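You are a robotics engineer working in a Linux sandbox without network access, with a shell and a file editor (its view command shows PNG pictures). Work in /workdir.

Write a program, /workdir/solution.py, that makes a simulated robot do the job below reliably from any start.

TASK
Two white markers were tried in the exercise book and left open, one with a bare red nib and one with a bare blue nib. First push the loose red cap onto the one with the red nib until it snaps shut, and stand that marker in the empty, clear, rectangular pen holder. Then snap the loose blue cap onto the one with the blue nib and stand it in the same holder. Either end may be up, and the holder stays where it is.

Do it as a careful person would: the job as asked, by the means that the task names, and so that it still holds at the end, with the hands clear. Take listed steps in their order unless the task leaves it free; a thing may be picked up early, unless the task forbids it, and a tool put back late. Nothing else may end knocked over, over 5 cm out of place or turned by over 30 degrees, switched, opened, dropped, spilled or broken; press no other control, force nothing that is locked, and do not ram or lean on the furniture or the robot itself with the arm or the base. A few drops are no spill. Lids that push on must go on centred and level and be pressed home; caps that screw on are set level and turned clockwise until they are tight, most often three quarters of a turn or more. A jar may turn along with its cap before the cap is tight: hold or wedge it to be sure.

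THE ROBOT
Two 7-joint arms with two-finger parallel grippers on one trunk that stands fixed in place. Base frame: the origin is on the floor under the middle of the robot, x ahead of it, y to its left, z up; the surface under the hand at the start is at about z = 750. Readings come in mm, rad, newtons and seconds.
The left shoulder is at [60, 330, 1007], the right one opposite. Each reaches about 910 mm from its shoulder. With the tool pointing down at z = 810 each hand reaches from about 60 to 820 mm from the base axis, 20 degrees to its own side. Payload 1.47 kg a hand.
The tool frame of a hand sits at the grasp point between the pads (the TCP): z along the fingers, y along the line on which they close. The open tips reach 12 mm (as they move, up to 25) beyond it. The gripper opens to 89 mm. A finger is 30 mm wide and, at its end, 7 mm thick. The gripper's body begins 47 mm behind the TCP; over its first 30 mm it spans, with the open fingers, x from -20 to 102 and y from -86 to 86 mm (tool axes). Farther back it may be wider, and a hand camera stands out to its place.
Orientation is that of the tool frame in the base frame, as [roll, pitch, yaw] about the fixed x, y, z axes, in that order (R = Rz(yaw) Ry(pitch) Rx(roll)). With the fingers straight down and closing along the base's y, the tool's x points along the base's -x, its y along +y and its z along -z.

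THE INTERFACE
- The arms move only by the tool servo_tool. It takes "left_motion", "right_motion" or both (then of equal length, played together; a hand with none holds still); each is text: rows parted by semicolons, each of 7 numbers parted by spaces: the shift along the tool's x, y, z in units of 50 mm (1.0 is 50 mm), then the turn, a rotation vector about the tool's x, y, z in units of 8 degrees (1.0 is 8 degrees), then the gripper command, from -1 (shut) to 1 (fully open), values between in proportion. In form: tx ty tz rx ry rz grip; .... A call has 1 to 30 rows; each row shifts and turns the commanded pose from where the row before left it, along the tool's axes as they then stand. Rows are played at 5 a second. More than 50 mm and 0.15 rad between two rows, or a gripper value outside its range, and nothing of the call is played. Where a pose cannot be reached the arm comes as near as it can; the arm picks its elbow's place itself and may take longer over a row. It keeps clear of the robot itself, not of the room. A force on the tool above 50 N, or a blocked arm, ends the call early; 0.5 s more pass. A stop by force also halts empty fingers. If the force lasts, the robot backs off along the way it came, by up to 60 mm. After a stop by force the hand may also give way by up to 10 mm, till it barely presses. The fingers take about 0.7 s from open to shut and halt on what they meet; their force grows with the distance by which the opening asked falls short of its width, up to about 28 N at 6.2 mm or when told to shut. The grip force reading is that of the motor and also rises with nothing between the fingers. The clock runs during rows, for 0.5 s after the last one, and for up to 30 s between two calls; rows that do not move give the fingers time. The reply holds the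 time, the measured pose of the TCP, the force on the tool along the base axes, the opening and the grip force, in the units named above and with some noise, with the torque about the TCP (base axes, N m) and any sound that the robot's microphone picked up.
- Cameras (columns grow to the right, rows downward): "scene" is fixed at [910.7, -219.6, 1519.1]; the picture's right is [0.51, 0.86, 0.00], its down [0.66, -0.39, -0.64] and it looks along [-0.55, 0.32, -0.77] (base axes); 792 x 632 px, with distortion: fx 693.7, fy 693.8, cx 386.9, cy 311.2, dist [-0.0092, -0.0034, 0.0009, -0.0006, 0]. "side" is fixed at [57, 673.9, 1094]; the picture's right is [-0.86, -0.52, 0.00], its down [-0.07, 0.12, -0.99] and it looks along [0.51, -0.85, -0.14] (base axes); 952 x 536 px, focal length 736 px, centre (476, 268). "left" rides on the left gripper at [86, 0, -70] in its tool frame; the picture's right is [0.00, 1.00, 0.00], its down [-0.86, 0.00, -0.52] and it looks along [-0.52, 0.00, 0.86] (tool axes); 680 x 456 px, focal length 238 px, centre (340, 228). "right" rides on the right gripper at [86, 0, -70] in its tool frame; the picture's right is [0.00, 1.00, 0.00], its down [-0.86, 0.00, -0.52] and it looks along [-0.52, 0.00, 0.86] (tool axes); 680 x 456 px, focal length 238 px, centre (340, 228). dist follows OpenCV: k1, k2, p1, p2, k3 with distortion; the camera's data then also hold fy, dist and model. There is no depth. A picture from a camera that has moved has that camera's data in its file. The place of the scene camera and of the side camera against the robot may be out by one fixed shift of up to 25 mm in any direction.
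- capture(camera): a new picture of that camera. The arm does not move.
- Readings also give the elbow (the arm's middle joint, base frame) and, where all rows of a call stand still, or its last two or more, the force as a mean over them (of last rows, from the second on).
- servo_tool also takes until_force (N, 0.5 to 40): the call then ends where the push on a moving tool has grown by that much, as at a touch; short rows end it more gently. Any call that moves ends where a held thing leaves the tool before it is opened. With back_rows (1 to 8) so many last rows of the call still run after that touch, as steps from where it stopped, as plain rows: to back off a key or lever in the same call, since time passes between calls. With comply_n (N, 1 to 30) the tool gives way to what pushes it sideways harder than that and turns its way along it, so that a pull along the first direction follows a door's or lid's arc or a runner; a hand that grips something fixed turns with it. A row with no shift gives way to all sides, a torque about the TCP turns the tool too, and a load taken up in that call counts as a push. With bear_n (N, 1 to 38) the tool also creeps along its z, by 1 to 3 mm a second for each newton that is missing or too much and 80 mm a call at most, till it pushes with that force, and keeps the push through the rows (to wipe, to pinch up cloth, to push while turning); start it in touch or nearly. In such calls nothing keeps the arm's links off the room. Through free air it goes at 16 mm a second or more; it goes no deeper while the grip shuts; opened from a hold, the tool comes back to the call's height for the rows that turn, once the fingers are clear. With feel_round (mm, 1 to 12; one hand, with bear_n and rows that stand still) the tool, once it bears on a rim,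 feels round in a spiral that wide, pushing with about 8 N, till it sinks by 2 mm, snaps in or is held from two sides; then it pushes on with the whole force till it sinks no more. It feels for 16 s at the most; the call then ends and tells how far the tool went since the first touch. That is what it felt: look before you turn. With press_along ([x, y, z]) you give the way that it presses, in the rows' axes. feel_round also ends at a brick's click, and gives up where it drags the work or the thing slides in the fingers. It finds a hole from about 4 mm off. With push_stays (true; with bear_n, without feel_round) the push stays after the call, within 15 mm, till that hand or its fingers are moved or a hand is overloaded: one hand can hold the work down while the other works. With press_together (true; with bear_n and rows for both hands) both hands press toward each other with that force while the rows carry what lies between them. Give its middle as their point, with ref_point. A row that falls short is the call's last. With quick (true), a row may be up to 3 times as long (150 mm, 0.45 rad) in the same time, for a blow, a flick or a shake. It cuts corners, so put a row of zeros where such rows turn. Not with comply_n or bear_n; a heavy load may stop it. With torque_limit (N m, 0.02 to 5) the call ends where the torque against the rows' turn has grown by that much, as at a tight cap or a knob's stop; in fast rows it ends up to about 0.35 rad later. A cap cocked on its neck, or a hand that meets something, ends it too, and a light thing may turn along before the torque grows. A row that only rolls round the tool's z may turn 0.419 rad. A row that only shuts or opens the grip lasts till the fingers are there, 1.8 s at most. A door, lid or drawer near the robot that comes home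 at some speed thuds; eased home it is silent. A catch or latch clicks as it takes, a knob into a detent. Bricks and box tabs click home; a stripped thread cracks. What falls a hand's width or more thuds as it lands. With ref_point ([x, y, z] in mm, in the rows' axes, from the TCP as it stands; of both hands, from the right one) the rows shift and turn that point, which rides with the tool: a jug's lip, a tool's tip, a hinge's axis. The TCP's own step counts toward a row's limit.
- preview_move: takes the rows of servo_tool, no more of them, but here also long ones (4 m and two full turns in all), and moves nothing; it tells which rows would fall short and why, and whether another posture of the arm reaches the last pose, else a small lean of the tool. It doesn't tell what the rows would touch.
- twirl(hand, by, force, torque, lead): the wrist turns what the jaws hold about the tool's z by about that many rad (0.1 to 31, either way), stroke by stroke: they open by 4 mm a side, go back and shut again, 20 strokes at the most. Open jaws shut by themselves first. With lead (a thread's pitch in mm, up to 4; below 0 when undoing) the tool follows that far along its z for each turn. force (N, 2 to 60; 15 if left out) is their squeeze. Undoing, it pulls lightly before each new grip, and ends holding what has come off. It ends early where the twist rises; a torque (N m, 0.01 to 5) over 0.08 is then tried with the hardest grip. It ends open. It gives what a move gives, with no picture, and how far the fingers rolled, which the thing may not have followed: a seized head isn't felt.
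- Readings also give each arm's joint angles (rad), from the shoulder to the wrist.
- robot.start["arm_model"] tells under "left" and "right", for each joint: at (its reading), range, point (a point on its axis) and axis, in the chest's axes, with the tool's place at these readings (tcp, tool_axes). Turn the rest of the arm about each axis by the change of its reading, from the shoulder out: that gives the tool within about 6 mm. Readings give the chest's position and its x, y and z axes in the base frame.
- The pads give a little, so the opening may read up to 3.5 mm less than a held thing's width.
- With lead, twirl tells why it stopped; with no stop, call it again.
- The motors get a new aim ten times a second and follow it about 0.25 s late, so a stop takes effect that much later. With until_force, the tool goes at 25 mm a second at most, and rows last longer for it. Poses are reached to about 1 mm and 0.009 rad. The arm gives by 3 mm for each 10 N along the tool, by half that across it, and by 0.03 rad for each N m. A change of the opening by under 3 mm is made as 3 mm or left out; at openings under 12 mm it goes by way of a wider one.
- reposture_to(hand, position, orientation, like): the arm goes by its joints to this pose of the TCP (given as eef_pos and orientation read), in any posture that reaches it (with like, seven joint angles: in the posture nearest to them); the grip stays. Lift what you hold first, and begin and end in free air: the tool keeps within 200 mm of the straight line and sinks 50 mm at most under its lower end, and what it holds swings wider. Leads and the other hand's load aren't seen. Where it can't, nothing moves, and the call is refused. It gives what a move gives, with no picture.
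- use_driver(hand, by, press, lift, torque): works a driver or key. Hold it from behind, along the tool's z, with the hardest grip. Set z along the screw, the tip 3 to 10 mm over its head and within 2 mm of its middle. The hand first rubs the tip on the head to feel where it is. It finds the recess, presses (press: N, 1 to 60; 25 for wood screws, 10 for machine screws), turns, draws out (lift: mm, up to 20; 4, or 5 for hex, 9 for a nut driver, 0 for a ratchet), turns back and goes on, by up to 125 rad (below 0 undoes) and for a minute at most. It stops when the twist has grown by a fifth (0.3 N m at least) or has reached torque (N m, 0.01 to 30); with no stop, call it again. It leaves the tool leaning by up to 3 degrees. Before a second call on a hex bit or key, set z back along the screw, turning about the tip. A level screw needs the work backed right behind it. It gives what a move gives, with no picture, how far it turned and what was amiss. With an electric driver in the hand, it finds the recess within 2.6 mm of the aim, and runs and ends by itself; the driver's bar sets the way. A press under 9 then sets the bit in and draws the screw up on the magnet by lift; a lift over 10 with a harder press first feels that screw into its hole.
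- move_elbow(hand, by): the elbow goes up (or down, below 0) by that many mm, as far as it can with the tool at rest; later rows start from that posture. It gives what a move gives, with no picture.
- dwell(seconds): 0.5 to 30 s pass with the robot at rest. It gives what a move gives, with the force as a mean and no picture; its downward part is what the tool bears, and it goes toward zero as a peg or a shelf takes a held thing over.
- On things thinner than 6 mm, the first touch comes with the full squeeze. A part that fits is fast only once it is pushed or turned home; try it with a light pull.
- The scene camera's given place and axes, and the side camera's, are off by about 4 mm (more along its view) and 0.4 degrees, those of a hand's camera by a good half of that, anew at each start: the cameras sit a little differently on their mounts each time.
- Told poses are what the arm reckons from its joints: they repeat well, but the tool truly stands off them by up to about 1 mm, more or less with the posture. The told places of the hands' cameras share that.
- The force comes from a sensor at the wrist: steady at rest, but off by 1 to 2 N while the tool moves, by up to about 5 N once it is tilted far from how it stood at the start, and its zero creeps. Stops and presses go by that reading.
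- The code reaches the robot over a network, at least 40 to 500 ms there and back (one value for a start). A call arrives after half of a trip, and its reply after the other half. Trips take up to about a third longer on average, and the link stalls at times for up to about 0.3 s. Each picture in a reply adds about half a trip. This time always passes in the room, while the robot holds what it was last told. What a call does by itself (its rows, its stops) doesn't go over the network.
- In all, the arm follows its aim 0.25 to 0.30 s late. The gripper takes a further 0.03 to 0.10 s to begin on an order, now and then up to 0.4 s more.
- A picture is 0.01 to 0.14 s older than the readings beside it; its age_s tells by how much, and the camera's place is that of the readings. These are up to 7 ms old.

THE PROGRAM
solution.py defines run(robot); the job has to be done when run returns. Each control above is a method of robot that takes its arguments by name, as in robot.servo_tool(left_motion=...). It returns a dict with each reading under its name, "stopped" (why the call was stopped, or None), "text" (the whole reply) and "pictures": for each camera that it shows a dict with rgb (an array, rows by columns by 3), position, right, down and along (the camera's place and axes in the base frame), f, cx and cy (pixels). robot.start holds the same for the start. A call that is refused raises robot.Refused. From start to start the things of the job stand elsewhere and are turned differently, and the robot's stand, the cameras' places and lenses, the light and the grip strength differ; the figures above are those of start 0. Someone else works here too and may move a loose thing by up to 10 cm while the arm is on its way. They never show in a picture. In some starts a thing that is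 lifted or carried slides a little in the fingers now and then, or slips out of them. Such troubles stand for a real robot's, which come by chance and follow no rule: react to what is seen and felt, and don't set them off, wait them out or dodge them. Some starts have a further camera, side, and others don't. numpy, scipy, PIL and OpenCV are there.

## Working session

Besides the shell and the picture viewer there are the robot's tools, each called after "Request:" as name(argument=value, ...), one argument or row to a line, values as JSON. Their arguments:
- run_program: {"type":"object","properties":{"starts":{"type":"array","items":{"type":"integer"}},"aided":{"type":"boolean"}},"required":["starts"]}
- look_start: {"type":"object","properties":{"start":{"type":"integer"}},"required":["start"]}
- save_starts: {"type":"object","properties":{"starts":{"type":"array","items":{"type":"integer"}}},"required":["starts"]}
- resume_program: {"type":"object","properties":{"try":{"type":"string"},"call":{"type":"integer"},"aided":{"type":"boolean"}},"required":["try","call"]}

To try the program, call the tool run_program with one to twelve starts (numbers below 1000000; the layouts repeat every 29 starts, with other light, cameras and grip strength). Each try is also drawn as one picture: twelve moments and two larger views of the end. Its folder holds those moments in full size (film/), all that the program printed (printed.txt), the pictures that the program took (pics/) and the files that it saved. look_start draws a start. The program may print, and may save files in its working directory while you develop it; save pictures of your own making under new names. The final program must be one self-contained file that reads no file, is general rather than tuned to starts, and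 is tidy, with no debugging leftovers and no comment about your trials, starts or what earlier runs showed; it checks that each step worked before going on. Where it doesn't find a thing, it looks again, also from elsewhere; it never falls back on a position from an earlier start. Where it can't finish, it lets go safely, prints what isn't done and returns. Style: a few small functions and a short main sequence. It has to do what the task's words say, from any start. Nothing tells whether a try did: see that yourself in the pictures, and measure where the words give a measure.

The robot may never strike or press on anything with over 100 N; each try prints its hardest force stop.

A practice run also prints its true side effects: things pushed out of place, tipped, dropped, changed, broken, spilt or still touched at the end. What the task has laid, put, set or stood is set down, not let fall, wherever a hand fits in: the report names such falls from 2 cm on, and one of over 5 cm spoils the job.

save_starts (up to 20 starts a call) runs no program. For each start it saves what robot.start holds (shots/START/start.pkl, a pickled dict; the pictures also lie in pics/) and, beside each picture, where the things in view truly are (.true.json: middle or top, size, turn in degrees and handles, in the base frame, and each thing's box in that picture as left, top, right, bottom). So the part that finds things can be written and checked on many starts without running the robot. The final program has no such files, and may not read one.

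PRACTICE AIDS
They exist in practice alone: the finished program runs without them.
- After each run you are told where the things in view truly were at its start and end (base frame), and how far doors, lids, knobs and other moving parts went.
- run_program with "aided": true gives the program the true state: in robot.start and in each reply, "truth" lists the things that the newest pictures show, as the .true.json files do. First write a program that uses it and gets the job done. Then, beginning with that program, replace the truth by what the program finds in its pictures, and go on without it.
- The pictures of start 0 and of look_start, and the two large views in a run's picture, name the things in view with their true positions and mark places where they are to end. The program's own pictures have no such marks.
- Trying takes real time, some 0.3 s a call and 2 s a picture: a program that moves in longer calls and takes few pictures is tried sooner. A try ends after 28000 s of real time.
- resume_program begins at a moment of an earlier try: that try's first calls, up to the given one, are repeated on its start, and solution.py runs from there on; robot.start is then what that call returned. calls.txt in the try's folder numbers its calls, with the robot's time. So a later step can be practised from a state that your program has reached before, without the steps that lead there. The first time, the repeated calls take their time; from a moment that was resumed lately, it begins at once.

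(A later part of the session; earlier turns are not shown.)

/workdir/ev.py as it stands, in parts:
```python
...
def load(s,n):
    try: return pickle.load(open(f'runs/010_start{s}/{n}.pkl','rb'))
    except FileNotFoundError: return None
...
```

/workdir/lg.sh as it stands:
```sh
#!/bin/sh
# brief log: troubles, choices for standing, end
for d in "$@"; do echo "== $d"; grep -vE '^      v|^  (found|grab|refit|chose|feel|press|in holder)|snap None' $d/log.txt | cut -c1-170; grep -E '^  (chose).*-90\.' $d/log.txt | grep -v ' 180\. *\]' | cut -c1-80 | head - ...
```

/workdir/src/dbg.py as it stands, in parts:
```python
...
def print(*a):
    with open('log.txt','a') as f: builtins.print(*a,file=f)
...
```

Request:
run_program(
  starts=[58,59,60,61,66,68,70,72,76,78,79,80],
  aided=true,
)

```text
start 58: the program ran to its end; ended at 433 s after 261 calls; force stops 0; side effects: none; picture: runs/030_start58/film.png
truly, at the start (base frame, mm): red whiteboard marker middle [570.0, -141.0, 758.0], turned 117.0 degrees; pen holder middle [581.0, 85.0, 801.0], turned 178.0 degrees; blue big-tank marker middle [483.0, -70.0, 759.0], turned 86.0 degrees; blue big-tank marker cap middle [480.0, 169.0, 769.0], turned -90.0 degrees; red whiteboard marker cap middle [600.0, 200.0, 768.0], turned -90.0 degrees
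truly, at the end (base frame, mm): red whiteboard marker middle [607.0, 73.0, 823.0], turned -88.0 degrees; pen holder middle [580.0, 86.0, 801.0], turned 178.0 degrees; blue big-tank marker middle [554.0, 96.0, 814.0], turned -86.0 degrees; blue big-tank marker cap middle [549.0, 104.0, 866.0], turned -119.0 degrees; scale tare key middle [723.0, 335.0, 766.0], slid to -0.0 (shut 0.0, open 2.0); red whiteboard marker cap middle [615.0, 61.0, 885.0], turned -93.0 degrees; scale power key middle [738.0, 446.0, 766.0], slid to -0.0 (shut 0.0, open 2.0); charging pad middle [700.0, -485.0, 754.0], turned -90.0 degrees; desk scale middle [806.0, 379.0, 759.0], turned -98.0 degrees; charging pad lead middle [800.0, -529.0, 752.0]; exercise book's left page middle [789.0, 99.0, 754.0], its own corners [[677.0, 154.0, 753.0], [694.0, 17.0, 752.0], [902.0, 44.0, 752.0], [885.0, 180.0, 756.0]], 100% lying open; exercise book cover middle [790.0, 97.0, 752.0], turned to 0.0 degrees (shut 180.0, open 0.0); game controller middle [912.0, -237.0, 768.0], turned -90.0 degrees; exercise book's right page middle [807.0, -40.0, 754.0], its own corners [[694.0, 15.0, 752.0], [711.0, -121.0, 754.0], [920.0, -95.0, 753.0], [902.0, 42.0, 752.0]], 100% lying open; exercise book middle [807.0, -41.0, 752.0], turned -83.0 degrees
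truly, parts that move: right desk drawer slides from 0 (shut) to 320 (open) mm: 0 at the start, 0 to 0 on the way, 0 at the end; scale tare key slides from 0 (shut) to 2 (open) mm: -0 at the start, -0 to -0 on the way, -0 at the end; scale power key slides from 0 (shut) to 2 (open) mm: -0 at the start, -0 to -0 on the way, -0 at the end; left desk drawer slides from 0 (shut) to 320 (open) mm: 0 at the start, 0 to 0 on the way, 0 at the end; exercise book cover turns from 180 (shut) to 0 (open) degrees: 0 at the start, 0 to 0 on the way, 0 at the end

start 59: the program ran to its end; ended at 404 s after 244 calls; force stops 0; side effects: none; picture: runs/030_start59/film.png
truly, at the start (base frame, mm): red whiteboard marker middle [520.0, -141.0, 758.0], turned 117.0 degrees; pen holder middle [568.0, 103.0, 801.0], turned 9.0 degrees; blue big-tank marker middle [433.0, -70.0, 759.0], turned 86.0 degrees; blue big-tank marker cap middle [430.0, 169.0, 769.0], turned -90.0 degrees; red whiteboard marker cap middle [550.0, 200.0, 768.0], turned -90.0 degrees
truly, at the end (base frame, mm): red whiteboard marker middle [598.0, 96.0, 824.0], turned -83.0 degrees; pen holder middle [568.0, 103.0, 801.0], turned 9.0 degrees; blue big-tank marker middle [542.0, 108.0, 814.0], turned -86.0 degrees; blue big-tank marker cap middle [536.0, 115.0, 865.0], turned -131.0 degrees; scale tare key middle [673.0, 335.0, 766.0], slid to -0.0 (shut 0.0, open 2.0); red whiteboard marker cap middle [607.0, 86.0, 886.0], turned 171.0 degrees; scale power key middle [688.0, 446.0, 766.0], slid to -0.0 (shut 0.0, open 2.0); charging pad middle [650.0, -485.0, 754.0], turned -90.0 degrees; desk scale middle [756.0, 380.0, 759.0], turned -98.0 degrees; charging pad lead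 middle [751.0, -528.0, 752.0]; exercise book's left page middle [739.0, 99.0, 754.0], its own corners [[627.0, 154.0, 753.0], [644.0, 17.0, 752.0], [852.0, 44.0, 752.0], [835.0, 180.0, 756.0]], 100% lying open; exercise book cover middle [740.0, 97.0, 752.0], turned to 0.0 degrees (shut 180.0, open 0.0); game controller middle [862.0, -237.0, 768.0], turned -90.0 degrees; exercise book's right page middle [757.0, -40.0, 754.0], its own corners [[644.0, 16.0, 752.0], [661.0, -121.0, 754.0], [870.0, -95.0, 753.0], [852.0, 42.0, 752.0]], 100% lying open; exercise book middle [757.0, -41.0, 752.0], turned -83.0 degrees
truly, parts that move: scale tare key slides from 0 (shut) to 2 (open) mm: -0 at the start, -0 to -0 on the way, -0 at the end; scale power key slides from 0 (shut) to 2 (open) mm: -0 at the start, -0 to -0 on the way, -0 at the end; exercise book cover turns from 180 (shut) to 0 (open) degrees: 0 at the start, 0 to 0 on the way, 0 at the end

start 60: the program ran to its end; ended at 466 s after 273 calls; force stops 0; side effects: none; picture: runs/030_start60/film.png
truly, at the start (base frame, mm): red whiteboard marker middle [570.0, -241.0, 758.0], turned 117.0 degrees; pen holder middle [503.0, -11.0, 801.0], turned -123.0 degrees; blue big-tank marker middle [483.0, -170.0, 759.0], turned 86.0 degrees; blue big-tank marker cap middle [480.0, 69.0, 769.0], turned -90.0 degrees; red whiteboard marker cap middle [600.0, 100.0, 768.0], turned -90.0 degrees
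truly, at the end (base frame, mm): red whiteboard marker middle [498.0, -41.0, 824.0], turned -99.0 degrees; pen holder middle [503.0, -10.0, 801.0], turned -124.0 degrees; blue big-tank marker middle [509.0, 17.0, 814.0], turned -96.0 degrees; scale power key middle [738.0, 346.0, 766.0], slid to -0.0 (shut 0.0, open 2.0); scale tare key middle [723.0, 235.0, 766.0], slid to -0.0 (shut 0.0, open 2.0); red whiteboard marker cap middle [502.0, -52.0, 886.0], turned -124.0 degrees; blue big-tank marker cap middle [506.0, 25.0, 865.0], turned -96.0 degrees; desk scale middle [806.0, 280.0, 759.0], turned -98.0 degrees; charging pad middle [700.0, -585.0, 754.0], turned -90.0 degrees; exercise book's right page middle [807.0, -140.0, 754.0], its own corners [[694.0, -84.0, 752.0], [711.0, -221.0, 754.0], [920.0, -195.0, 753.0], [902.0, -58.0, 752.0]], 100% lying open; small whiteboard middle [750.0, 610.0, 753.0], turned -87.0 degrees; game controller middle [912.0, -337.0, 768.0], turned -90.0 degrees; charging pad lead middle [801.0, -628.0, 752.0]
truly, parts that move: right desk drawer slides from 0 (shut) to 320 (open) mm: 0 at the start, 0 to 0 on the way, 0 at the end; scale power key slides from 0 (shut) to 2 (open) mm: -0 at the start, -0 to -0 on the way, -0 at the end; scale tare key slides from 0 (shut) to 2 (open) mm: -0 at the start, -0 to -0 on the way, -0 at the end; left desk drawer slides from 0 (shut) to 320 (open) mm: 0 at the start, 0 to 0 on the way, 0 at the end; exercise book cover turns from 180 (shut) to 0 (open) degrees: 0 at the start, 0 to 0 on the way, 0 at the end

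start 61: the program ran to its end; ended at 400 s after 252 calls; force stops 0; side effects: none; picture: runs/030_start61/film.png
truly, at the start (base frame, mm): red whiteboard marker middle [620.0, -191.0, 758.0], turned 117.0 degrees; pen holder middle [657.0, 85.0, 801.0], turned 90.0 degrees; blue big-tank marker middle [533.0, -120.0, 759.0], turned 86.0 degrees; blue big-tank marker cap middle [530.0, 119.0, 769.0], turned -90.0 degrees
truly, at the end (base frame, mm): red whiteboard marker middle [669.0, 58.0, 824.0], turned -84.0 degrees; pen holder middle [656.0, 86.0, 801.0], turned 91.0 degrees; blue big-tank marker middle [654.0, 108.0, 813.0], turned -81.0 degrees; blue big-tank marker cap middle [654.0, 108.0, 866.0], turned -141.0 degrees; scale tare key middle [773.0, 285.0, 766.0], slid to -0.0 (shut 0.0, open 2.0); scale power key middle [788.0, 396.0, 766.0], slid to -0.0 (shut 0.0, open 2.0); red whiteboard marker cap middle [678.0, 50.0, 886.0], turned -24.0 degrees; desk scale middle [856.0, 329.0, 759.0], turned -98.0 degrees; charging pad middle [750.0, -535.0, 754.0], turned -90.0 degrees; exercise book's right page middle [857.0, -90.0, 754.0], its own corners [[744.0, -35.0, 752.0], [761.0, -171.0, 754.0], [970.0, -145.0, 753.0], [952.0, -8.0, 752.0]], 100% lying open; exercise book middle [857.0, -91.0, 752.0], turned -83.0 degrees; charging pad lead middle [850.0, -579.0, 752.0]; game controller middle [962.0, -287.0, 768.0], turned -90.0 degrees; exercise book's left page middle [839.0, 49.0, 754.0], its own corners [[727.0, 104.0, 753.0], [744.0, -33.0, 752.0], [952.0, -6.0, 752.0], [935.0, 130.0, 756.0]], 100% lying open; exercise book cover middle [840.0, 47.0, 752.0], turned to 0.0 degrees (shut 180.0, open 0.0); small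 whiteboard middle [800.0, 660.0, 753.0], turned -87.0 degrees
truly, parts that move: right desk drawer slides from 0 (shut) to 320 (open) mm: 0 at the start, 0 to 0 on the way, 0 at the end; scale tare key slides from 0 (shut) to 2 (open) mm: -0 at the start, -0 to -0 on the way, -0 at the end; scale power key slides from 0 (shut) to 2 (open) mm: -0 at the start, -0 to -0 on the way, -0 at the end; left desk drawer slides from 0 (shut) to 320 (open) mm: 0 at the start, 0 to 0 on the way, 0 at the end; exercise book cover turns from 180 (shut) to 0 (open) degrees: 0 at the start, 0 to 0 on the way, 0 at the end; thumb stick turns from 0 (shut) to 20 (open) degrees: 0 at the start, 0 to 0 on the way, 0 at the end

start 66: the program ran to its end; ended at 422 s after 258 calls; force stops 0; side effects: none; picture: runs/030_start66/film.png
truly, at the start (base frame, mm): red whiteboard marker middle [570.0, -141.0, 758.0], turned 117.0 degrees; pen holder middle [499.0, 57.0, 801.0], turned 151.0 degrees; blue big-tank marker middle [483.0, -70.0, 759.0], turned 86.0 degrees; blue big-tank marker cap middle [480.0, 169.0, 769.0], turned -90.0 degrees; red whiteboard marker cap middle [600.0, 200.0, 768.0], turned -90.0 degrees
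truly, at the end (base frame, mm): red whiteboard marker middle [518.0, 33.0, 824.0], turned -90.0 degrees; pen holder middle [499.0, 57.0, 801.0], turned 151.0 degrees; blue big-tank marker middle [481.0, 77.0, 814.0], turned -91.0 degrees; scale tare key middle [723.0, 335.0, 766.0], slid to -0.0 (shut 0.0, open 2.0); blue big-tank marker cap middle [480.0, 88.0, 865.0], turned 178.0 degrees; charging pad middle [700.0, -485.0, 754.0], turned -90.0 degrees; red whiteboard marker cap middle [518.0, 21.0, 886.0], turned -114.0 degrees; desk scale middle [806.0, 380.0, 759.0], turned -98.0 degrees; charging pad lead middle [801.0, -528.0, 752.0]; exercise book's left page middle [789.0, 99.0, 754.0], its own corners [[677.0, 154.0, 753.0], [694.0, 17.0, 752.0], [902.0, 44.0, 752.0], [885.0, 180.0, 756.0]], 100% lying open; exercise book cover middle [790.0, 97.0, 752.0], turned to 0.0 degrees (shut 180.0, open 0.0); exercise book's right page middle [807.0, -40.0, 754.0], its own corners [[694.0, 16.0, 752.0], [711.0, -121.0, 754.0], [920.0, -95.0, 753.0], [902.0, 42.0, 752.0]], 100% lying open; exercise book middle [807.0, -41.0, 752.0], turned -83.0 degrees
truly, parts that move: right desk drawer slides from 0 (shut) to 320 (open) mm: 0 at the start, 0 to 0 on the way, 0 at the end; scale tare key slides from 0 (shut) to 2 (open) mm: -0 at the start, -0 to -0 on the way, -0 at the end; scale power key slides from 0 (shut) to 2 (open) mm: -0 at the start, -0 to -0 on the way, -0 at the end; left desk drawer slides from 0 (shut) to 320 (open) mm: 0 at the start, 0 to 0 on the way, 0 at the end; exercise book cover turns from 180 (shut) to 0 (open) degrees: 0 at the start, 0 to 0 on the way, 0 at the end

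start 68: the program ran to its end; ended at 429 s after 257 calls; force stops 0; side effects: none; picture: runs/030_start68/film.png
truly, at the start (base frame, mm): red whiteboard marker middle [570.0, -191.0, 758.0], turned 117.0 degrees; pen holder middle [496.0, 15.0, 801.0], turned 23.0 degrees; blue big-tank marker middle [483.0, -120.0, 759.0], turned 86.0 degrees; blue big-tank marker cap middle [480.0, 119.0, 769.0], turned -90.0 degrees; red whiteboard marker cap middle [600.0, 150.0, 768.0], turned -90.0 degrees
truly, at the end (base frame, mm): red whiteboard marker middle [524.0, 15.0, 823.0], turned -94.0 degrees; pen holder middle [494.0, 15.0, 801.0], turned 24.0 degrees; blue big-tank marker middle [466.0, 14.0, 814.0], turned -98.0 degrees; scale tare key middle [723.0, 285.0, 766.0], slid to -0.0 (shut 0.0, open 2.0); scale power key middle [738.0, 396.0, 766.0], slid to -0.0 (shut 0.0, open 2.0); red whiteboard marker cap middle [537.0, 8.0, 885.0], turned -123.0 degrees; charging pad middle [700.0, -535.0, 754.0], turned -90.0 degrees; blue big-tank marker cap middle [459.0, 18.0, 866.0], turned -101.0 degrees; desk scale middle [806.0, 329.0, 759.0], turned -98.0 degrees; exercise book's right page middle [807.0, -90.0, 754.0], its own corners [[694.0, -35.0, 752.0], [711.0, -171.0, 754.0], [920.0, -145.0, 753.0], [902.0, -8.0, 752.0]], 100% lying open; charging pad lead middle [800.0, -579.0, 752.0]; exercise book middle [807.0, -91.0, 752.0], turned -83.0 degrees; exercise book's left page middle [789.0, 49.0, 754.0], its own corners [[677.0, 104.0, 753.0], [694.0, -33.0, 752.0], [902.0, -6.0, 752.0], [885.0, 130.0, 756.0]], 100% lying open; exercise book cover middle [790.0, 47.0, 752.0], turned to 0.0 degrees (shut 180.0, open 0.0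); small whiteboard middle [750.0, 660.0, 753.0], turned -87.0 degrees
truly, parts that move: right desk drawer slides from 0 (shut) to 320 (open) mm: 0 at the start, 0 to 0 on the way, 0 at the end; scale tare key slides from 0 (shut) to 2 (open) mm: -0 at the start, -0 to -0 on the way, -0 at the end; scale power key slides from 0 (shut) to 2 (open) mm: -0 at the start, -0 to -0 on the way, -0 at the end; left desk drawer slides from 0 (shut) to 320 (open) mm: 0 at the start, 0 to 0 on the way, 0 at the end; exercise book cover turns from 180 (shut) to 0 (open) degrees: 0 at the start, 0 to 0 on the way, 0 at the end

start 70: the program ran to its end; ended at 718 s after 402 calls; force stops 0; side effects: none; picture: runs/030_start70/film.png
truly, at the start (base frame, mm): red whiteboard marker middle [620.0, -191.0, 758.0], turned 117.0 degrees; pen holder middle [616.0, 78.0, 801.0], turned -173.0 degrees; blue big-tank marker middle [533.0, -120.0, 759.0], turned 86.0 degrees; blue big-tank marker cap middle [530.0, 119.0, 769.0], turned -90.0 degrees
truly, at the end (base frame, mm): red whiteboard marker middle [644.0, 70.0, 824.0], turned -83.0 degrees; pen holder middle [615.0, 79.0, 801.0], turned -173.0 degrees; blue big-tank marker middle [594.0, 78.0, 813.0], turned -88.0 degrees; scale tare key middle [773.0, 285.0, 766.0], slid to -0.0 (shut 0.0, open 2.0); blue big-tank marker cap middle [593.0, 77.0, 866.0], turned -124.0 degrees; scale power key middle [788.0, 396.0, 766.0], slid to -0.0 (shut 0.0, open 2.0); red whiteboard marker cap middle [653.0, 60.0, 886.0], turned -177.0 degrees; charging pad middle [750.0, -535.0, 754.0], turned -90.0 degrees; desk scale middle [856.0, 329.0, 759.0], turned -98.0 degrees; right desk drawer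 middle [629.0, -220.0, 652.0], slid to 0.0 (shut 0.0, open 320.0); exercise book's right page middle [857.0, -90.0, 754.0], its own corners [[744.0, -35.0, 752.0], [761.0, -171.0, 754.0], [970.0, -145.0, 753.0], [952.0, -8.0, 752.0]], 100% lying open; charging pad lead middle [850.0, -579.0, 752.0]; exercise book middle [857.0, -91.0, 752.0], turned -83.0 degrees; game controller middle [962.0, -287.0, 768.0], turned -90.0 degrees; exercise book's left page middle [839.0, 49.0, 754.0], its own corners [[727.0, 104.0, 753.0], [744.0, -33.0, 752.0], [952.0, -6.0, 752.0], [935.0, 130.0, 756.0]], 100% lying open; exercise book cover middle [840.0, 47.0, 752.0], turned to 0.0 degrees (shut 180.0, open 0.0)
truly, parts that move: right desk drawer slides from 0 (shut) to 320 (open) mm: 0 at the start, 0 to 0 on the way, 0 at the end; scale tare key slides from 0 (shut) to 2 (open) mm: -0 at the start, -0 to -0 on the way, -0 at the end; scale power key slides from 0 (shut) to 2 (open) mm: -0 at the start, -0 to -0 on the way, -0 at the end; left desk drawer slides from 0 (shut) to 320 (open) mm: 0 at the start, 0 to 0 on the way, 0 at the end; exercise book cover turns from 180 (shut) to 0 (open) degrees: 0 at the start, 0 to 0 on the way, 0 at the end; thumb stick turns from 0 (shut) to 20 (open) degrees: 0 at the start, 0 to 0 on the way, 0 at the end; controller back button slides from 0 (shut) to 2 (open) mm: -0 at the start, -0 to -0 on the way, -0 at the end

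start 72: the program ran to its end; ended at 545 s after 270 calls; force stops 0; side effects: none; picture: runs/030_start72/film.png
truly, at the start (base frame, mm): red whiteboard marker middle [620.0, -241.0, 758.0], turned 117.0 degrees; pen holder middle [472.0, -34.0, 801.0], turned 29.0 degrees; blue big-tank marker middle [533.0, -170.0, 759.0], turned 86.0 degrees; blue big-tank marker cap middle [530.0, 69.0, 769.0], turned -90.0 degrees; red whiteboard marker cap middle [650.0, 100.0, 768.0], turned -90.0 degrees
truly, at the end (base frame, mm): red whiteboard marker middle [503.0, -32.0, 824.0], turned -99.0 degrees; pen holder middle [472.0, -34.0, 801.0], turned 29.0 degrees; blue big-tank marker middle [445.0, -39.0, 814.0], turned -104.0 degrees; scale power key middle [788.0, 346.0, 766.0], slid to -0.0 (shut 0.0, open 2.0); scale tare key middle [773.0, 235.0, 766.0], slid to -0.0 (shut 0.0, open 2.0); red whiteboard marker cap middle [513.0, -36.0, 887.0], turned -124.0 degrees; desk scale middle [856.0, 279.0, 759.0], turned -98.0 degrees; blue big-tank marker cap middle [436.0, -34.0, 865.0], turned -163.0 degrees; charging pad middle [750.0, -585.0, 754.0], turned -90.0 degrees; exercise book's right page middle [857.0, -140.0, 754.0], its own corners [[744.0, -85.0, 752.0], [761.0, -221.0, 754.0], [970.0, -195.0, 753.0], [952.0, -58.0, 752.0]], 100% lying open; exercise book middle [857.0, -141.0, 752.0], turned -83.0 degrees; small whiteboard middle [800.0, 610.0, 753.0], turned -87.0 degrees; game controller middle [962.0, -337.0, 768.0], turned -90.0 degrees; charging pad lead middle [850.0, -629.0, 752.0]
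truly, parts that move: right desk drawer slides from 0 (shut) to 320 (open) mm: 0 at the start, 0 to 0 on the way, 0 at the end; scale power key slides from 0 (shut) to 2 (open) mm: -0 at the start, -0 to -0 on the way, -0 at the end; scale tare key slides from 0 (shut) to 2 (open) mm: -0 at the start, -0 to -0 on the way, -0 at the end; left desk drawer slides from 0 (shut) to 320 (open) mm: 0 at the start, 0 to 0 on the way, 0 at the end; exercise book cover turns from 180 (shut) to 0 (open) degrees: 0 at the start, 0 to 0 on the way, 0 at the end

start 76: the program ran to its end; ended at 407 s after 255 calls; force stops 0; side effects: none; picture: runs/030_start76/film.png
truly, at the start (base frame, mm): red whiteboard marker middle [620.0, -191.0, 758.0], turned 117.0 degrees; pen holder middle [672.0, 238.0, 801.0], turned -102.0 degrees; blue big-tank marker middle [533.0, -120.0, 759.0], turned 86.0 degrees; blue big-tank marker cap middle [530.0, 119.0, 769.0], turned -90.0 degrees
truly, at the end (base frame, mm): red whiteboard marker middle [690.0, 263.0, 824.0], turned -66.0 degrees; pen holder middle [672.0, 238.0, 801.0], turned -102.0 degrees; blue big-tank marker middle [657.0, 215.0, 814.0], turned -71.0 degrees; red whiteboard marker cap middle [702.0, 267.0, 886.0], turned -141.0 degrees; blue big-tank marker cap middle [649.0, 210.0, 865.0], turned -126.0 degrees; scale tare key middle [773.0, 285.0, 766.0], slid to -0.0 (shut 0.0, open 2.0); scale power key middle [788.0, 396.0, 766.0], slid to -0.0 (shut 0.0, open 2.0); desk scale middle [856.0, 329.0, 759.0], turned -98.0 degrees; charging pad middle [750.0, -535.0, 754.0], turned -90.0 degrees; exercise book's right page middle [857.0, -90.0, 754.0], its own corners [[744.0, -35.0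, 752.0], [761.0, -171.0, 754.0], [970.0, -145.0, 753.0], [952.0, -8.0, 752.0]], 100% lying open; exercise book middle [857.0, -91.0, 752.0], turned -83.0 degrees; charging pad lead middle [850.0, -579.0, 752.0]; game controller middle [962.0, -287.0, 768.0], turned -90.0 degrees; exercise book's left page middle [839.0, 49.0, 754.0], its own corners [[727.0, 104.0, 753.0], [744.0, -33.0, 752.0], [952.0, -6.0, 752.0], [935.0, 130.0, 756.0]], 100% lying open; exercise book cover middle [840.0, 47.0, 752.0], turned to 0.0 degrees (shut 180.0, open 0.0); small whiteboard middle [800.0, 660.0, 753.0], turned -87.0 degrees
truly, parts that move: right desk drawer slides from 0 (shut) to 320 (open) mm: 0 at the start, 0 to 0 on the way, 0 at the end; scale tare key slides from 0 (shut) to 2 (open) mm: -0 at the start, -0 to -0 on the way, -0 at the end; scale power key slides from 0 (shut) to 2 (open) mm: -0 at the start, -0 to -0 on the way, -0 at the end; left desk drawer slides from 0 (shut) to 320 (open) mm: 0 at the start, 0 to 0 on the way, 0 at the end; exercise book cover turns from 180 (shut) to 0 (open) degrees: 0 at the start, 0 to 0 on the way, 0 at the end; thumb stick turns from 0 (shut) to 20 (open) degrees: 0 at the start, 0 to 0 on the way, 0 at the end

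start 78: the program ran to its end; ended at 459 s after 299 calls; force stops 0; side effects: none; picture: runs/030_start78/film.png
truly, at the start (base frame, mm): red whiteboard marker middle [570.0, -191.0, 758.0], turned 117.0 degrees; pen holder middle [510.0, 220.0, 801.0], turned -156.0 degrees; blue big-tank marker middle [483.0, -120.0, 759.0], turned 86.0 degrees; blue big-tank marker cap middle [480.0, 119.0, 769.0], turned -90.0 degrees
truly, at the end (base frame, mm): red whiteboard marker middle [541.0, 220.0, 824.0], turned -113.0 degrees; pen holder middle [510.0, 220.0, 801.0], turned -156.0 degrees; blue big-tank marker middle [483.0, 218.0, 814.0], turned -75.0 degrees; red whiteboard marker cap middle [551.0, 214.0, 886.0], turned -136.0 degrees; blue big-tank marker cap middle [475.0, 223.0, 865.0], turned -18.0 degrees; scale tare key middle [723.0, 285.0, 766.0], slid to -0.0 (shut 0.0, open 2.0); scale power key middle [738.0, 396.0, 766.0], slid to -0.0 (shut 0.0, open 2.0); charging pad middle [700.0, -535.0, 754.0], turned -90.0 degrees; desk scale middle [806.0, 330.0, 759.0], turned -98.0 degrees; exercise book's right page middle [807.0, -90.0, 754.0], its own corners [[694.0, -34.0, 752.0], [711.0, -171.0, 754.0], [920.0, -145.0, 753.0], [902.0, -8.0, 752.0]], 100% lying open; charging pad lead middle [801.0, -578.0, 752.0]; exercise book middle [807.0, -91.0, 752.0], turned -83.0 degrees; exercise book's left page middle [789.0, 49.0, 754.0], its own corners [[677.0, 104.0, 753.0], [694.0, -33.0, 752.0], [902.0, -6.0, 752.0], [885.0, 130.0, 756.0]], 100% lying open; exercise book cover middle [790.0, 47.0, 752.0], turned to 0.0 degrees (shut 180.0, open 0.0); game controller middle [912.0, -287.0, 768.0], turned -90.0 degrees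; small whiteboard middle [750.0, 660.0, 753.0], turned -87.0 degrees
truly, parts that move: right desk drawer slides from 0 (shut) to 320 (open) mm: 0 at the start, 0 to 0 on the way, 0 at the end; scale tare key slides from 0 (shut) to 2 (open) mm: -0 at the start, -0 to -0 on the way, -0 at the end; scale power key slides from 0 (shut) to 2 (open) mm: -0 at the start, -0 to -0 on the way, -0 at the end; left desk drawer slides from 0 (shut) to 320 (open) mm: 0 at the start, 0 to 0 on the way, 0 at the end; exercise book cover turns from 180 (shut) to 0 (open) degrees: 0 at the start, 0 to 0 on the way, 0 at the end

start 79: the program ran to its end; ended at 420 s after 258 calls; force stops 0; side effects: none; picture: runs/030_start79/film.png
truly, at the start (base frame, mm): red whiteboard marker middle [520.0, -191.0, 758.0], turned 117.0 degrees; pen holder middle [558.0, -26.0, 801.0], turned 45.0 degrees; blue big-tank marker middle [433.0, -120.0, 759.0], turned 86.0 degrees; blue big-tank marker cap middle [430.0, 119.0, 769.0], turned -90.0 degrees; red whiteboard marker cap middle [550.0, 150.0, 768.0], turned -90.0 degrees; scale tare key middle [673.0, 285.0, 766.0], slid to -0.0 (shut 0.0, open 2.0)
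truly, at the end (base frame, mm): red whiteboard marker middle [586.0, -15.0, 824.0], turned -93.0 degrees; pen holder middle [558.0, -26.0, 801.0], turned 45.0 degrees; blue big-tank marker middle [534.0, -37.0, 814.0], turned -98.0 degrees; scale tare key middle [673.0, 285.0, 766.0], slid to -0.0 (shut 0.0, open 2.0); scale power key middle [688.0, 396.0, 766.0], slid to -0.0 (shut 0.0, open 2.0); blue big-tank marker cap middle [524.0, -36.0, 865.0], turned -123.0 degrees; desk scale middle [756.0, 329.0, 759.0], turned -98.0 degrees; charging pad middle [650.0, -535.0, 754.0], turned -90.0 degrees; red whiteboard marker cap middle [599.0, -16.0, 886.0], turned -122.0 degrees; exercise book's right page middle [757.0, -90.0, 754.0], its own corners [[644.0, -35.0, 752.0], [661.0, -171.0, 754.0], [870.0, -145.0, 753.0], [852.0, -8.0, 752.0]], 100% lying open; charging pad lead middle [750.0, -579.0, 752.0]; exercise book middle [757.0, -91.0, 752.0], turned -83.0 degrees; exercise book's left page middle [739.0, 49.0, 754.0], its own corners [[627.0, 104.0, 753.0], [644.0, -33.0, 752.0], [852.0, -6.0, 752.0], [835.0, 130.0, 756.0]], 100% lying open; exercise book cover middle [740.0, 47.0, 752.0], turned to 0.0 degrees (shut 180.0, open 0.0); small whiteboard middle [700.0, 660.0, 753.0], turned -87.0 degrees
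truly, parts that move: scale tare key slides from 0 (shut) to 2 (open) mm: -0 at the start, -0 to -0 on the way, -0 at the end; thumb stick turns from 0 (shut) to 20 (open) degrees: 0 at the start, 0 to 0 on the way, 0 at the end; scale power key slides from 0 (shut) to 2 (open) mm: -0 at the start, -0 to -0 on the way, -0 at the end; exercise book cover turns from 180 (shut) to 0 (open) degrees: 0 at the start, 0 to 0 on the way, 0 at the end

start 80: the program ran to its end; ended at 476 s after 272 calls; force stops 0; side effects: none; picture: runs/030_start80/film.png
truly, at the start (base frame, mm): red whiteboard marker middle [570.0, -141.0, 758.0], turned 117.0 degrees; pen holder middle [407.0, 37.0, 801.0], turned -64.0 degrees; blue big-tank marker middle [483.0, -70.0, 759.0], turned 86.0 degrees; blue big-tank marker cap middle [480.0, 169.0, 769.0], turned -90.0 degrees; red whiteboard marker cap middle [600.0, 200.0, 768.0], turned -90.0 degrees
truly, at the end (base frame, mm): red whiteboard marker middle [428.0, 18.0, 824.0], turned -100.0 degrees; pen holder middle [406.0, 38.0, 801.0], turned -64.0 degrees; blue big-tank marker middle [394.0, 60.0, 813.0], turned -99.0 degrees; scale tare key middle [723.0, 335.0, 766.0], slid to -0.0 (shut 0.0, open 2.0); scale power key middle [738.0, 446.0, 766.0], slid to -0.0 (shut 0.0, open 2.0); charging pad middle [700.0, -485.0, 754.0], turned -90.0 degrees; blue big-tank marker cap middle [394.0, 60.0, 866.0], turned -131.0 degrees; red whiteboard marker cap middle [442.0, 16.0, 886.0], turned -125.0 degrees; desk scale middle [806.0, 379.0, 759.0], turned -98.0 degrees; charging pad lead middle [800.0, -529.0, 752.0]; exercise book's left page middle [789.0, 99.0, 754.0], its own corners [[677.0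, 154.0, 753.0], [694.0, 17.0, 752.0], [902.0, 44.0, 752.0], [885.0, 180.0, 756.0]], 100% lying open; exercise book cover middle [790.0, 97.0, 752.0], turned to 0.0 degrees (shut 180.0, open 0.0); exercise book's right page middle [807.0, -40.0, 754.0], its own corners [[694.0, 15.0, 752.0], [711.0, -121.0, 754.0], [920.0, -95.0, 753.0], [902.0, 42.0, 752.0]], 100% lying open; exercise book middle [807.0, -41.0, 752.0], turned -83.0 degrees
truly, parts that move: right desk drawer slides from 0 (shut) to 320 (open) mm: 0 at the start, 0 to 0 on the way, 0 at the end; scale tare key slides from 0 (shut) to 2 (open) mm: -0 at the start, -0 to -0 on the way, -0 at the end; scale power key slides from 0 (shut) to 2 (open) mm: -0 at the start, -0 to -0 on the way, -0 at the end; left desk drawer slides from 0 (shut) to 320 (open) mm: 0 at the start, 0 to 0 on the way, 0 at the end; exercise book cover turns from 180 (shut) to 0 (open) degrees: 0 at the start, 0 to 0 on the way, 0 at the end
```

```bash
cd /workdir && ./lg.sh runs/030_* | cut -c1-200
```

```text
== runs/030_start58
END t 433.2 calls 261
  chose right [544.2 -58.1 838.9] [-76.9   0.  -90. ] room 42
  chose right [540.3 -56.9 821.9] [-88.9   0.  -90. ] room 89
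  in holder [ 35.1 -24.2 135. ] [[608.0, 72.0, 823.0], 13] t 230.5
  in holder [-30.   18.9 113.5] [[554.0, 96.0, 814.0], 10] t 429.2
== runs/030_start59
END t 404.2 calls 244
  chose right [501.7 -38.4 838.6] [-84.8   0.  -90. ] room 39
  chose right [482.  -37.9 822. ] [-83.6   0.  -90. ] room 85
  in holder [ 38.5 -16.7 135. ] [[598.0, 96.0, 824.0], 12] t 219.8
  in holder [-32.8  12.  113.5] [[542.0, 108.0, 814.0], 10] t 400.5
== runs/030_start60
END t 466.2 calls 273
  chose right [623.2 121.8 838.9] [-80.   0. -90.] room 41
  chose right [620.3 138.2 820.3] [-80.   0. -90.] room 41
  in holder [ -1.1 -42.3 135. ] [[498.0, -42.0, 824.0], 10] t 244.5
  in holder [  2.6  35.7 113.5] [[509.0, 17.0, 814.0], 10] t 462.1
== runs/030_start61
END t 400.3 calls 252
  chose right [565.  -18.2 839.8] [-74.6   0.  -90.1] room 31
  chose right [541.4 -17.2 821.7] [-85.5   0.  -90.2] room 74
  in holder [ 20.9 -36.2 135. ] [[670.0, 57.0, 824.0], 11] t 211.0
  in holder [ -2.1  22.  113.5] [[654.0, 108.0, 813.0], 0] t 396.8
== runs/030_start66
    ! 324.7 None stopped in row 2 (left hand): it sank and bears again, or is held from two sides; the commanded pose is now the measured one
  seek [443.5 -73.3 841.3] [4.6, -2.4, -20.5]
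END t 421.8 calls 258
  chose right [605.1 222.9 839.4] [-73.4   0.  -90. ] room 44
  chose right [ 440.1 -104.6  821.5] [-88.8   0.  -90. ] room 105
  in holder [ 19.6 -37.2 135. ] [[518.0, 32.0, 824.0], 11] t 224.9
  in holder [-18.4  30.3 113.5] [[481.0, 77.0, 814.0], 12] t 418.4
== runs/030_start68
END t 429.0 calls 257
  chose right [604.2 162.3 840.2] [-76.6   0.  -90. ] room 39
  chose right [600.3 178.6 820.8] [-76.6   0.  -90. ] room 38
  in holder [ 42.7  -5.9 135. ] [[526.0, 15.0, 823.0], 13] t 227.5
  in holder [-35.    3.7 113.5] [[466.0, 14.0, 814.0], 9] t 424.8
== runs/030_start70
    ! 113.3 thud stopped in row 4 (left hand): the held thing left the tool; the commanded pose is now the measured one
the red cap slipped out of the left hand
  laid down
  laid down
the red cap lay badly
  laid down
the red cap lay badly
END t 717.6 calls 402
  chose right [ 479.6 -118.8  839.2] [-91.3   0.  -90. ] room 35
  chose left [550.1 179.5 776.5] [ -90.8    0.  -180. ] room 22
  chose left [600.  240.  777.2] [-90.    0.1 179.7] room 75
  chose left [640. 240. 777.] [ -90.     0.3 -179.7] room 71
  in holder [ 38.5 -18.8 135. ] [[645.0, 70.0, 824.0], 12] t 523.7
  in holder [-21.7  -1.6 113.5] [[594.0, 78.0, 813.0], 0] t 713.8
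== runs/030_start72
END t 545.1 calls 270
  chose right [606.   62.7 839.8] [-70.8   0.  -90. ] room 43
  chose right [602.6  82.6 817.9] [-81.5   0.  -90. ] room 42
  in holder [ 41.5  -1.8 135. ] [[503.0, -32.0, 824.0], 10] t 289.7
  in holder [-36.    0.2 113.5] [[445.0, -39.0, 814.0], 11] t 540.1
== runs/030_start76
END t 406.6 calls 255
  chose right [585.1   2.1 839. ] [-74.1   0.  -90. ] room 37
  chose right [581.2   2.6 821.6] [-86.1  -0.  -90. ] room 176
  in holder [ 29.1  29.9 135. ] [[690.0, 263.0, 824.0], 11] t 216.2
  in holder [-23.8 -27.8 113.5] [[657.0, 215.0, 814.0], 11] t 402.7
== runs/030_start78
    ! 165.0 thud stopped in row 6 (left hand): the held thing left the tool; the commanded pose is now the measured one
the red capped marker slipped out of the left hand
END t 458.5 calls 299
  chose right [561.1 -19.  839. ] [-86.6   0.  -90.4] room 42
  chose right [541.4 -17.2 822.3] [-85.5   0.  -90. ] room 175
  in holder None [[558.0, -1.0, 821.0], 0] t 181.4
  in holder [ 41.4  -6.2 135. ] [[541.0, 220.0, 824.0], 11] t 262.7
  in holder [-35.5   3.5 113.5] [[483.0, 218.0, 814.0], 11] t 454.7
== runs/030_start79
END t 419.5 calls 258
  chose right [ 483.5 -118.4  840.1] [-79.3   0.  -90.1] room 36
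  chose right [422.  -76.6 821.7] [-83.1   0.  -90. ] room 57
  in holder [ 40.5  10.  135. ] [[586.0, -15.0, 824.0], 12] t 221.4
  in holder [-34.   -9.6 113.5] [[534.0, -37.0, 814.0], 10] t 415.9
== runs/030_start80
END t 476.2 calls 272
  chose right [561.1 -18.9 839.3] [-86.6   0.  -90.1] room 43
  chose right [561.  -17.1 821.9] [-86.6   0.  -90. ] room 78
  in holder [ 36.  -22.4 135. ] [[430.0, 17.0, 824.0], 13] t 251.8
  in holder [-12.   21.5 113.5] [[394.0, 60.0, 813.0], 0] t 472.1
```

```bash
cd /workdir && cut -c1-190 runs/030_start70/log.txt | grep -v '^      v' | head -90
```

```text
  found pen holder [616.1  79.2 750. ] err [0.1 1.2] 0
  found red cap [649.6 151.3 750. ] err [-0.4  1.3  0. ] tilt 0/0 yaw 0/-90.0
  found red open marker [ 690.  -199.4  758. ] err [0.1 0.8 0. ] tilt 90/90 yaw 172/117.0
  chose right [ 603.8 -188.1  776.5] [ -7.5   0.  180. ] room 52
  grab right red open marker 15.5 err [-1.4  1.   0. ] tilt 90/90 yaw 173/85.0 t 69.6 call 42
  chose left [647.8 154.4 792. ] [ 120.    0. -165.] room 14
  grab left red cap 14.5 err [-0.3 -0.7  0. ] tilt 0/0 yaw 0/-90.0 t 91.6 call 54
  chose right [ 479.6 -118.8  839.2] [-91.3   0.  -90. ] room 35
  feel right True left [ 0.7  0.4 17. ] foot [480.7 -99.6 751. ] F [ 0.3  0.7 -0.2] el 1196 J1 0.45 J2 0.73 J7 -2.82
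    ! 113.3 thud stopped in row 4 (left hand): the held thing left the tool; the commanded pose is now the measured one
the red cap slipped out of the left hand
  found pen holder [615.8  79.1 750. ] err [-0.2  1.1] 0
  found red cap [550.3 197.5 758. ] err [0.1 1.5 1. ] tilt 90/94 yaw -91/177.0
  chose right [ 660.  -140.   776.8] [-90.   -0.2 180. ] room 70
  feel right True left [ 1.3  0.5 18.2] foot [ 660.8 -226.7  758.4] F [-0.1  0.4  0.3] el 1180 J1 0.41 J2 0.78 J7 -1.32
  laid down
  chose left [550.1 179.5 776.5] [ -90.8    0.  -180. ] room 22
  grab left red cap 16.5 err [-0.5  0.9  1. ] tilt 90/94 yaw -91/178.0 t 182.8 call 100
  chose left [600.  240.  777.2] [-90.    0.1 179.7] room 75
  feel left True left [ 0.1 -0.4 17.5] foot [600.2 258.6 757.5] F [ 0.8 -0.2 -1.4] el 1232 J1 0.45 J2 0.54 J7 1.57
  laid down
the red cap lay badly
  found pen holder [615.8  78.9 750. ] err [-0.2  0.9] 0
  found red cap [599.7 257.9 758. ] err [0.2 0.9 1. ] tilt 90/94 yaw -88/178.0
  found red open marker [ 660.9 -226.9  758. ] err [-0.1  1.6  0. ] tilt 90/90 yaw 90/90.0
  chose left [600.2 239.9 776.5] [  91.5    0.  -180. ] room 29
  grab left red cap 16.5 err [ 0.3 -0.2  1. ] tilt 90/94 yaw -89/-180.0 t 246.0 call 135
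  chose left [640. 240. 777.] [ -90.     0.3 -179.7] room 71
  feel left True left [ 0.9 -1.  17.7] foot [641.  220.1 757.7] F [ 0.8 -0.2 -0.7] el 1212 J1 0.27 J2 0.64 J7 1.67
  laid down
the red cap lay badly
  found pen holder [615.8  78.9 750. ] err [-0.2  0.9] 0
  found red cap [641.2 221.1 758. ] err [-0.3  1.1  1. ] tilt 90/94 yaw 92/-2.0
  found red open marker [ 661.  -226.9  758. ] err [-0.   1.6  0. ] tilt 90/90 yaw 90/90.0
  chose left [640.4 252.1 780.7] [-88.5   0.  150. ] room 115
  grab left red cap 13.9 err [0.5 1.1 1. ] tilt 90/94 yaw 91/0.0 t 316.9 call 170
  chose left [593.  241.1 782.7] [ 108.5    0.  -120.1] room 92
  feel left True left [ 0.9 -1.1 17.3] foot [600.9 219.  751.3] F [ 0.6 -0.2 -0.8] el 1221 J1 -0.07 J2 0.59 J7 -2.55
  found red cap [601.6 220.6 750. ] err [-0.4  1.6  0. ] tilt 0/0 yaw 0/-126.0
  chose right [ 661.  -139.9  776.5] [-80.   0. 180.] room 70
  grab right red open marker 15.5 err [-4.1  0.3  0. ] tilt 90/90 yaw 90/-169.0 t 371.5 call 196
  chose left [601.6 220.6 789. ] [-180.    0.  180.] room 45
  grab left red cap 14.9 err [1.3 0.7 0. ] tilt 0/0 yaw 0/-126.0 t 392.5 call 208
  chose right [ 479.6 -118.4  838.4] [-91.3   0.  -90. ] room 34
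  feel right True left [ 1.   1.1 16.6] foot [481.1 -99.1 750.6] F [ 0.4  0.6 -0.2] el 1211 J1 0.10 J2 0.64 J7 -2.84
  refit red open marker v23 score 0.69 [ 0.8  0.2 -0.2] err [-0.2  0.7  0.8] tilt 1/0 yaw 95/-91.0
  refit red cap v23 score 0.71 [ 1.1 -0.2  0.3] err [ 2.  -0.8  0.1] tilt 1/0 yaw 136/-157.0
  feel left True left [ 0.1 -0.5  7.8] foot [481.  -99.5 868.1] F [ 1.  -0.3  0.7] el 1238 J1 0.52 J2 0.51 J7 0.36
  feel left True left [ 0.  -0.5  8.3] foot  F [ 0.5 -0.4 -0.6] el 1243 J1 0.52 J2 0.49 J7 0.35
    ! 448.8 snap None
  press True 15 [-0.9  1.  12.5] [-0.5  0.6 13.6] [-0.5  1.7 14. ] [ 0.2 -0.2 -1.3] [479.5 -97.3 942. ]
  grab left red capped marker 14.5 err [-0.3 -0.4  0.8] tilt 1/0 yaw 88/-91.0 t 457.5 call 247
  chose left [ 630.7   83.6 1075. ] [ 156.7    0.  -158.2] room 63
  refit red capped marker v25 score 0.55 [-2.8  4.3  0. ] err [-0.   0.2 -3.3] tilt 0/0 yaw 180/-83.0
  feel left True left [-0.1  0.  11.4] foot [636.1  82.4 749.4] F [ 0.6 -0.2 -0.6] el 1268 J1 0.26 J2 0.33 J7 0.07
  feel left False left [-0.9 -0.  -0.5] foot [634.9  82.7 751. ] F [ 0.2  0.  -1.4] el 1240 J1 0.33 J2 0.50 J7 0.12
  found pen holder [615.8  79.  750. ] err [-0.2  1. ] 0
  in holder [ 38.5 -18.8 135. ] [[645.0, 70.0, 824.0], 12] t 523.7
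  found pen holder [615.4  79.  750. ] err [-0.6  1. ] 0
  found blue cap [530.1 121.9 750. ] err [0.1 2.9 0.5] tilt 0/0 yaw 0/-90.0
  found blue open marker [ 529.7 -179.6  759. ] err [-0.7  0.3  0. ] tilt 90/90 yaw 88/86.0
  chose right [ 532.7 -109.7  776.5] [-92.5   0.  180. ] room 59
  grab right blue open marker 17.5 err [-0.9  1.2  0. ] tilt 90/90 yaw 88/177.0 t 557.9 call 308
  chose left [526.5 121.9 792. ] [ 180.    0. -165.] room 21
  grab left blue cap 19.5 err [ 0.6 -1.   0.5] tilt 0/0 yaw 0/-91.0 t 578.7 call 320
  chose right [540.3 -57.2 821.1] [-88.8   0.  -90. ] room 79
  feel right True left [ 1.4 -0.  17.2] foot [541.5 -39.8 751.3] F [0.2 0.7 0.5] el 1172 J1 0.10 J2 0.81 J7 -2.73
  refit blue open marker v35 score 0.69 [-0.2 -1.1  1.1] err [-0.6  0.2  1.2] tilt 2/2 yaw -90/-89.0
  refit blue cap v35 score 0.81 [ 0.   0.4 -0.4] err [ 1.2 -0.9 -0.5] tilt 1/0 yaw -42/-120.0
  feel left True left [-0.2 -0.3  7.3] foot [541.3 -40.  844.4] F [ 0.1 -1.   0.3] el 1260 J1 0.45 J2 0.38 J7 0.35
  feel left True left [ 0.7 -0.5  9.1] foot  F [ 0.1 -0.5 -0.1] el 1228 J1 0.47 J2 0.56 J7 0.27
    ! 635.9 snap None
  press True 16 [-1.4  0.6 14.3] [-1.5  0.2 15.3] [-2.5  2.1 18. ] [ 0.3 -0.4 -1.5] [539.6 -42.1 921.9]
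  grab left blue capped marker 19.5 err [-0.2  0.8  1.4] tilt 2/2 yaw -89/-89.0 t 647.1 call 362
  chose left [ 590.7   78.8 1051.9] [ 154.7    0.  -157.7] room 52
  refit blue capped marker v37 score 0.71 [-0.8  3.2 -0.4] err [ 0.4  1.2 -1.9] tilt 1/2 yaw -4/-86.0
  feel left True left [ 0.   0.5 13.2] foot [596.1  77.9 751.2] F [ 0.6 -0.8 -0.4] el 1277 J1 0.28 J2 0.26 J7 0.07
  feel left False left [-0.8  0.1  0.7] foot [595.6  78.6 753.8] F [ 0.5 -0.7 -0.9] el 1287 J1 0.11 J2 0.18 J7 -0.17
  found pen holder [614.6  80.  750. ] err [-0.4  1. ] -0
  in holder [-21.7  -1.6 113.5] [[594.0, 78.0, 813.0], 0] t 713.8
END t 717.6 calls 402
```

View /workdir/runs/030_start70/film.png

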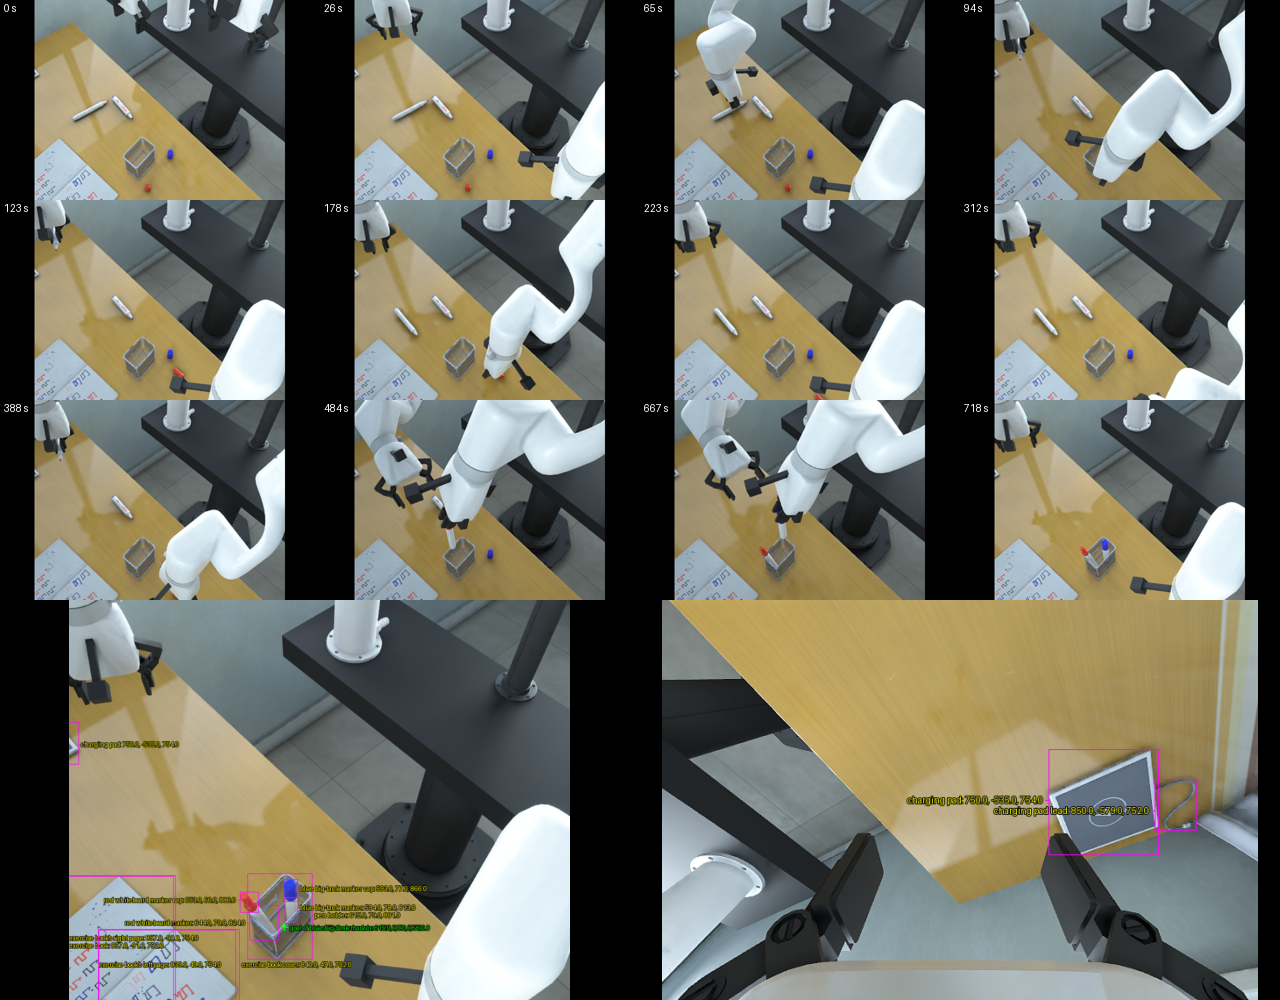

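```bash
cd /workdir && cat > moved.py <<'E'
import pickle,glob,sys,numpy as np
N=['red whiteboard marker','blue big-tank marker','red whiteboard marker cap','blue big-tank marker cap','pen holder']
for d in sys.argv[1:]:
    fs=sorted(glob.glob(d+'/v*.pkl')); last={}; held=set(); out=[]
    for f in fs:
        try: p=pickle.load(open(f,'rb'))
        except Exception as e: continue
        for h in p.get('hands',[]):
            if h[2]: held.add(h[2])
        for n in N:
            t=p['T'].get(n)
            if not t: continue
            c=np.array(t['centre'])
            key=(n.split()[0]+(' cap' if n.endswith('cap') else ' open marker')) if n!='pen holder' else n
            if n in last and np.linalg.norm(c-last[n])>12 and key not in held and abs(c[2]-last[n][2])<3: out.append((f.split('/')[-1][:-4],n,(c-last[n]).round().tolist()))
            last[n]=c
    print(d,out)
E
python moved.py runs/030_* runs/027_* runs/029_* 2>&1 | cut -c1-260
```

```text
runs/030_start58 []
runs/030_start59 []
runs/030_start60 []
runs/030_start61 []
runs/030_start66 []
runs/030_start68 []
runs/030_start70 [('v12_l_look_at', 'red whiteboard marker cap', [50.0, 61.0, 0.0]), ('v16_l_look_at', 'red whiteboard marker cap', [41.0, -1.0, 0.0])]
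runs/030_start72 []
runs/030_start76 []
runs/030_start78 []
runs/030_start79 []
runs/030_start80 []
runs/027_start11 []
runs/027_start13 []
runs/027_start15 []
runs/027_start16 []
runs/027_start17 []
runs/027_start19 []
runs/027_start4 []
runs/027_start5 []
runs/027_start6 []
runs/027_start7 []
runs/029_start19 []
runs/029_start9 []
```

```bash
cd /workdir && ls runs | wc -l && timeout 500 python moved.py runs/01[5-9]_* runs/02[0-4]_* 2>&1 | grep -v '\[\]$' | cut -c1-260; grep -l "no longer" runs/*/log.txt
```

```text
100
runs/016_start16 [('v19_r_look_at', 'blue big-tank marker', [-3.0, 230.0, -1.0])]
runs/023_start6 [('v08_l_look_at', 'red whiteboard marker cap', [-194.0, -263.0, 0.0]), ('v11_l_look_at', 'red whiteboard marker cap', [50.0, 198.0, 0.0])]
runs/024_start6 [('v11_l_look_at', 'red whiteboard marker cap', [95.0, 131.0, 0.0]), ('v19_l_look_at', 'red whiteboard marker cap', [-8.0, -9.0, 0.0])]
runs/013_start3/log.txt
```

```bash
cd /workdir && cat > moved2.py <<'E'
import pickle,glob,sys,numpy as np,collections
N=['red whiteboard marker','blue big-tank marker','red whiteboard marker cap','blue big-tank marker cap','pen holder']
H=collections.defaultdict(set); R=collections.Counter()
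for d in sorted(glob.glob('runs/0*')):
    fs=sorted(glob.glob(d+'/v0[1-3]*.pkl'))
    if not fs: continue
    try: T=pickle.load(open(fs[-1],'rb'))['T']
    except Exception: continue
    if not all(n in T for n in N): continue
    c={n:np.array(T[n]['centre'][:2]) for n in N}
    R[tuple(tuple(np.round((c[n]-c[N[1]])/5).astype(int)*5) for n in (N[0],N[2],N[3]))]+=1
    H[int(d.split('start')[1])%29].add(tuple(np.round(c[N[4]]/10).astype(int)))
for k,v in R.items(): print(np.array(k).tolist(),v)
print({k:np.array(list(v)).tolist() for k,v in H.items() if len(v)>1})
E
python moved2.py
```

```text
[[85, -70], [115, 270], [-5, 240]] 69
{}
```

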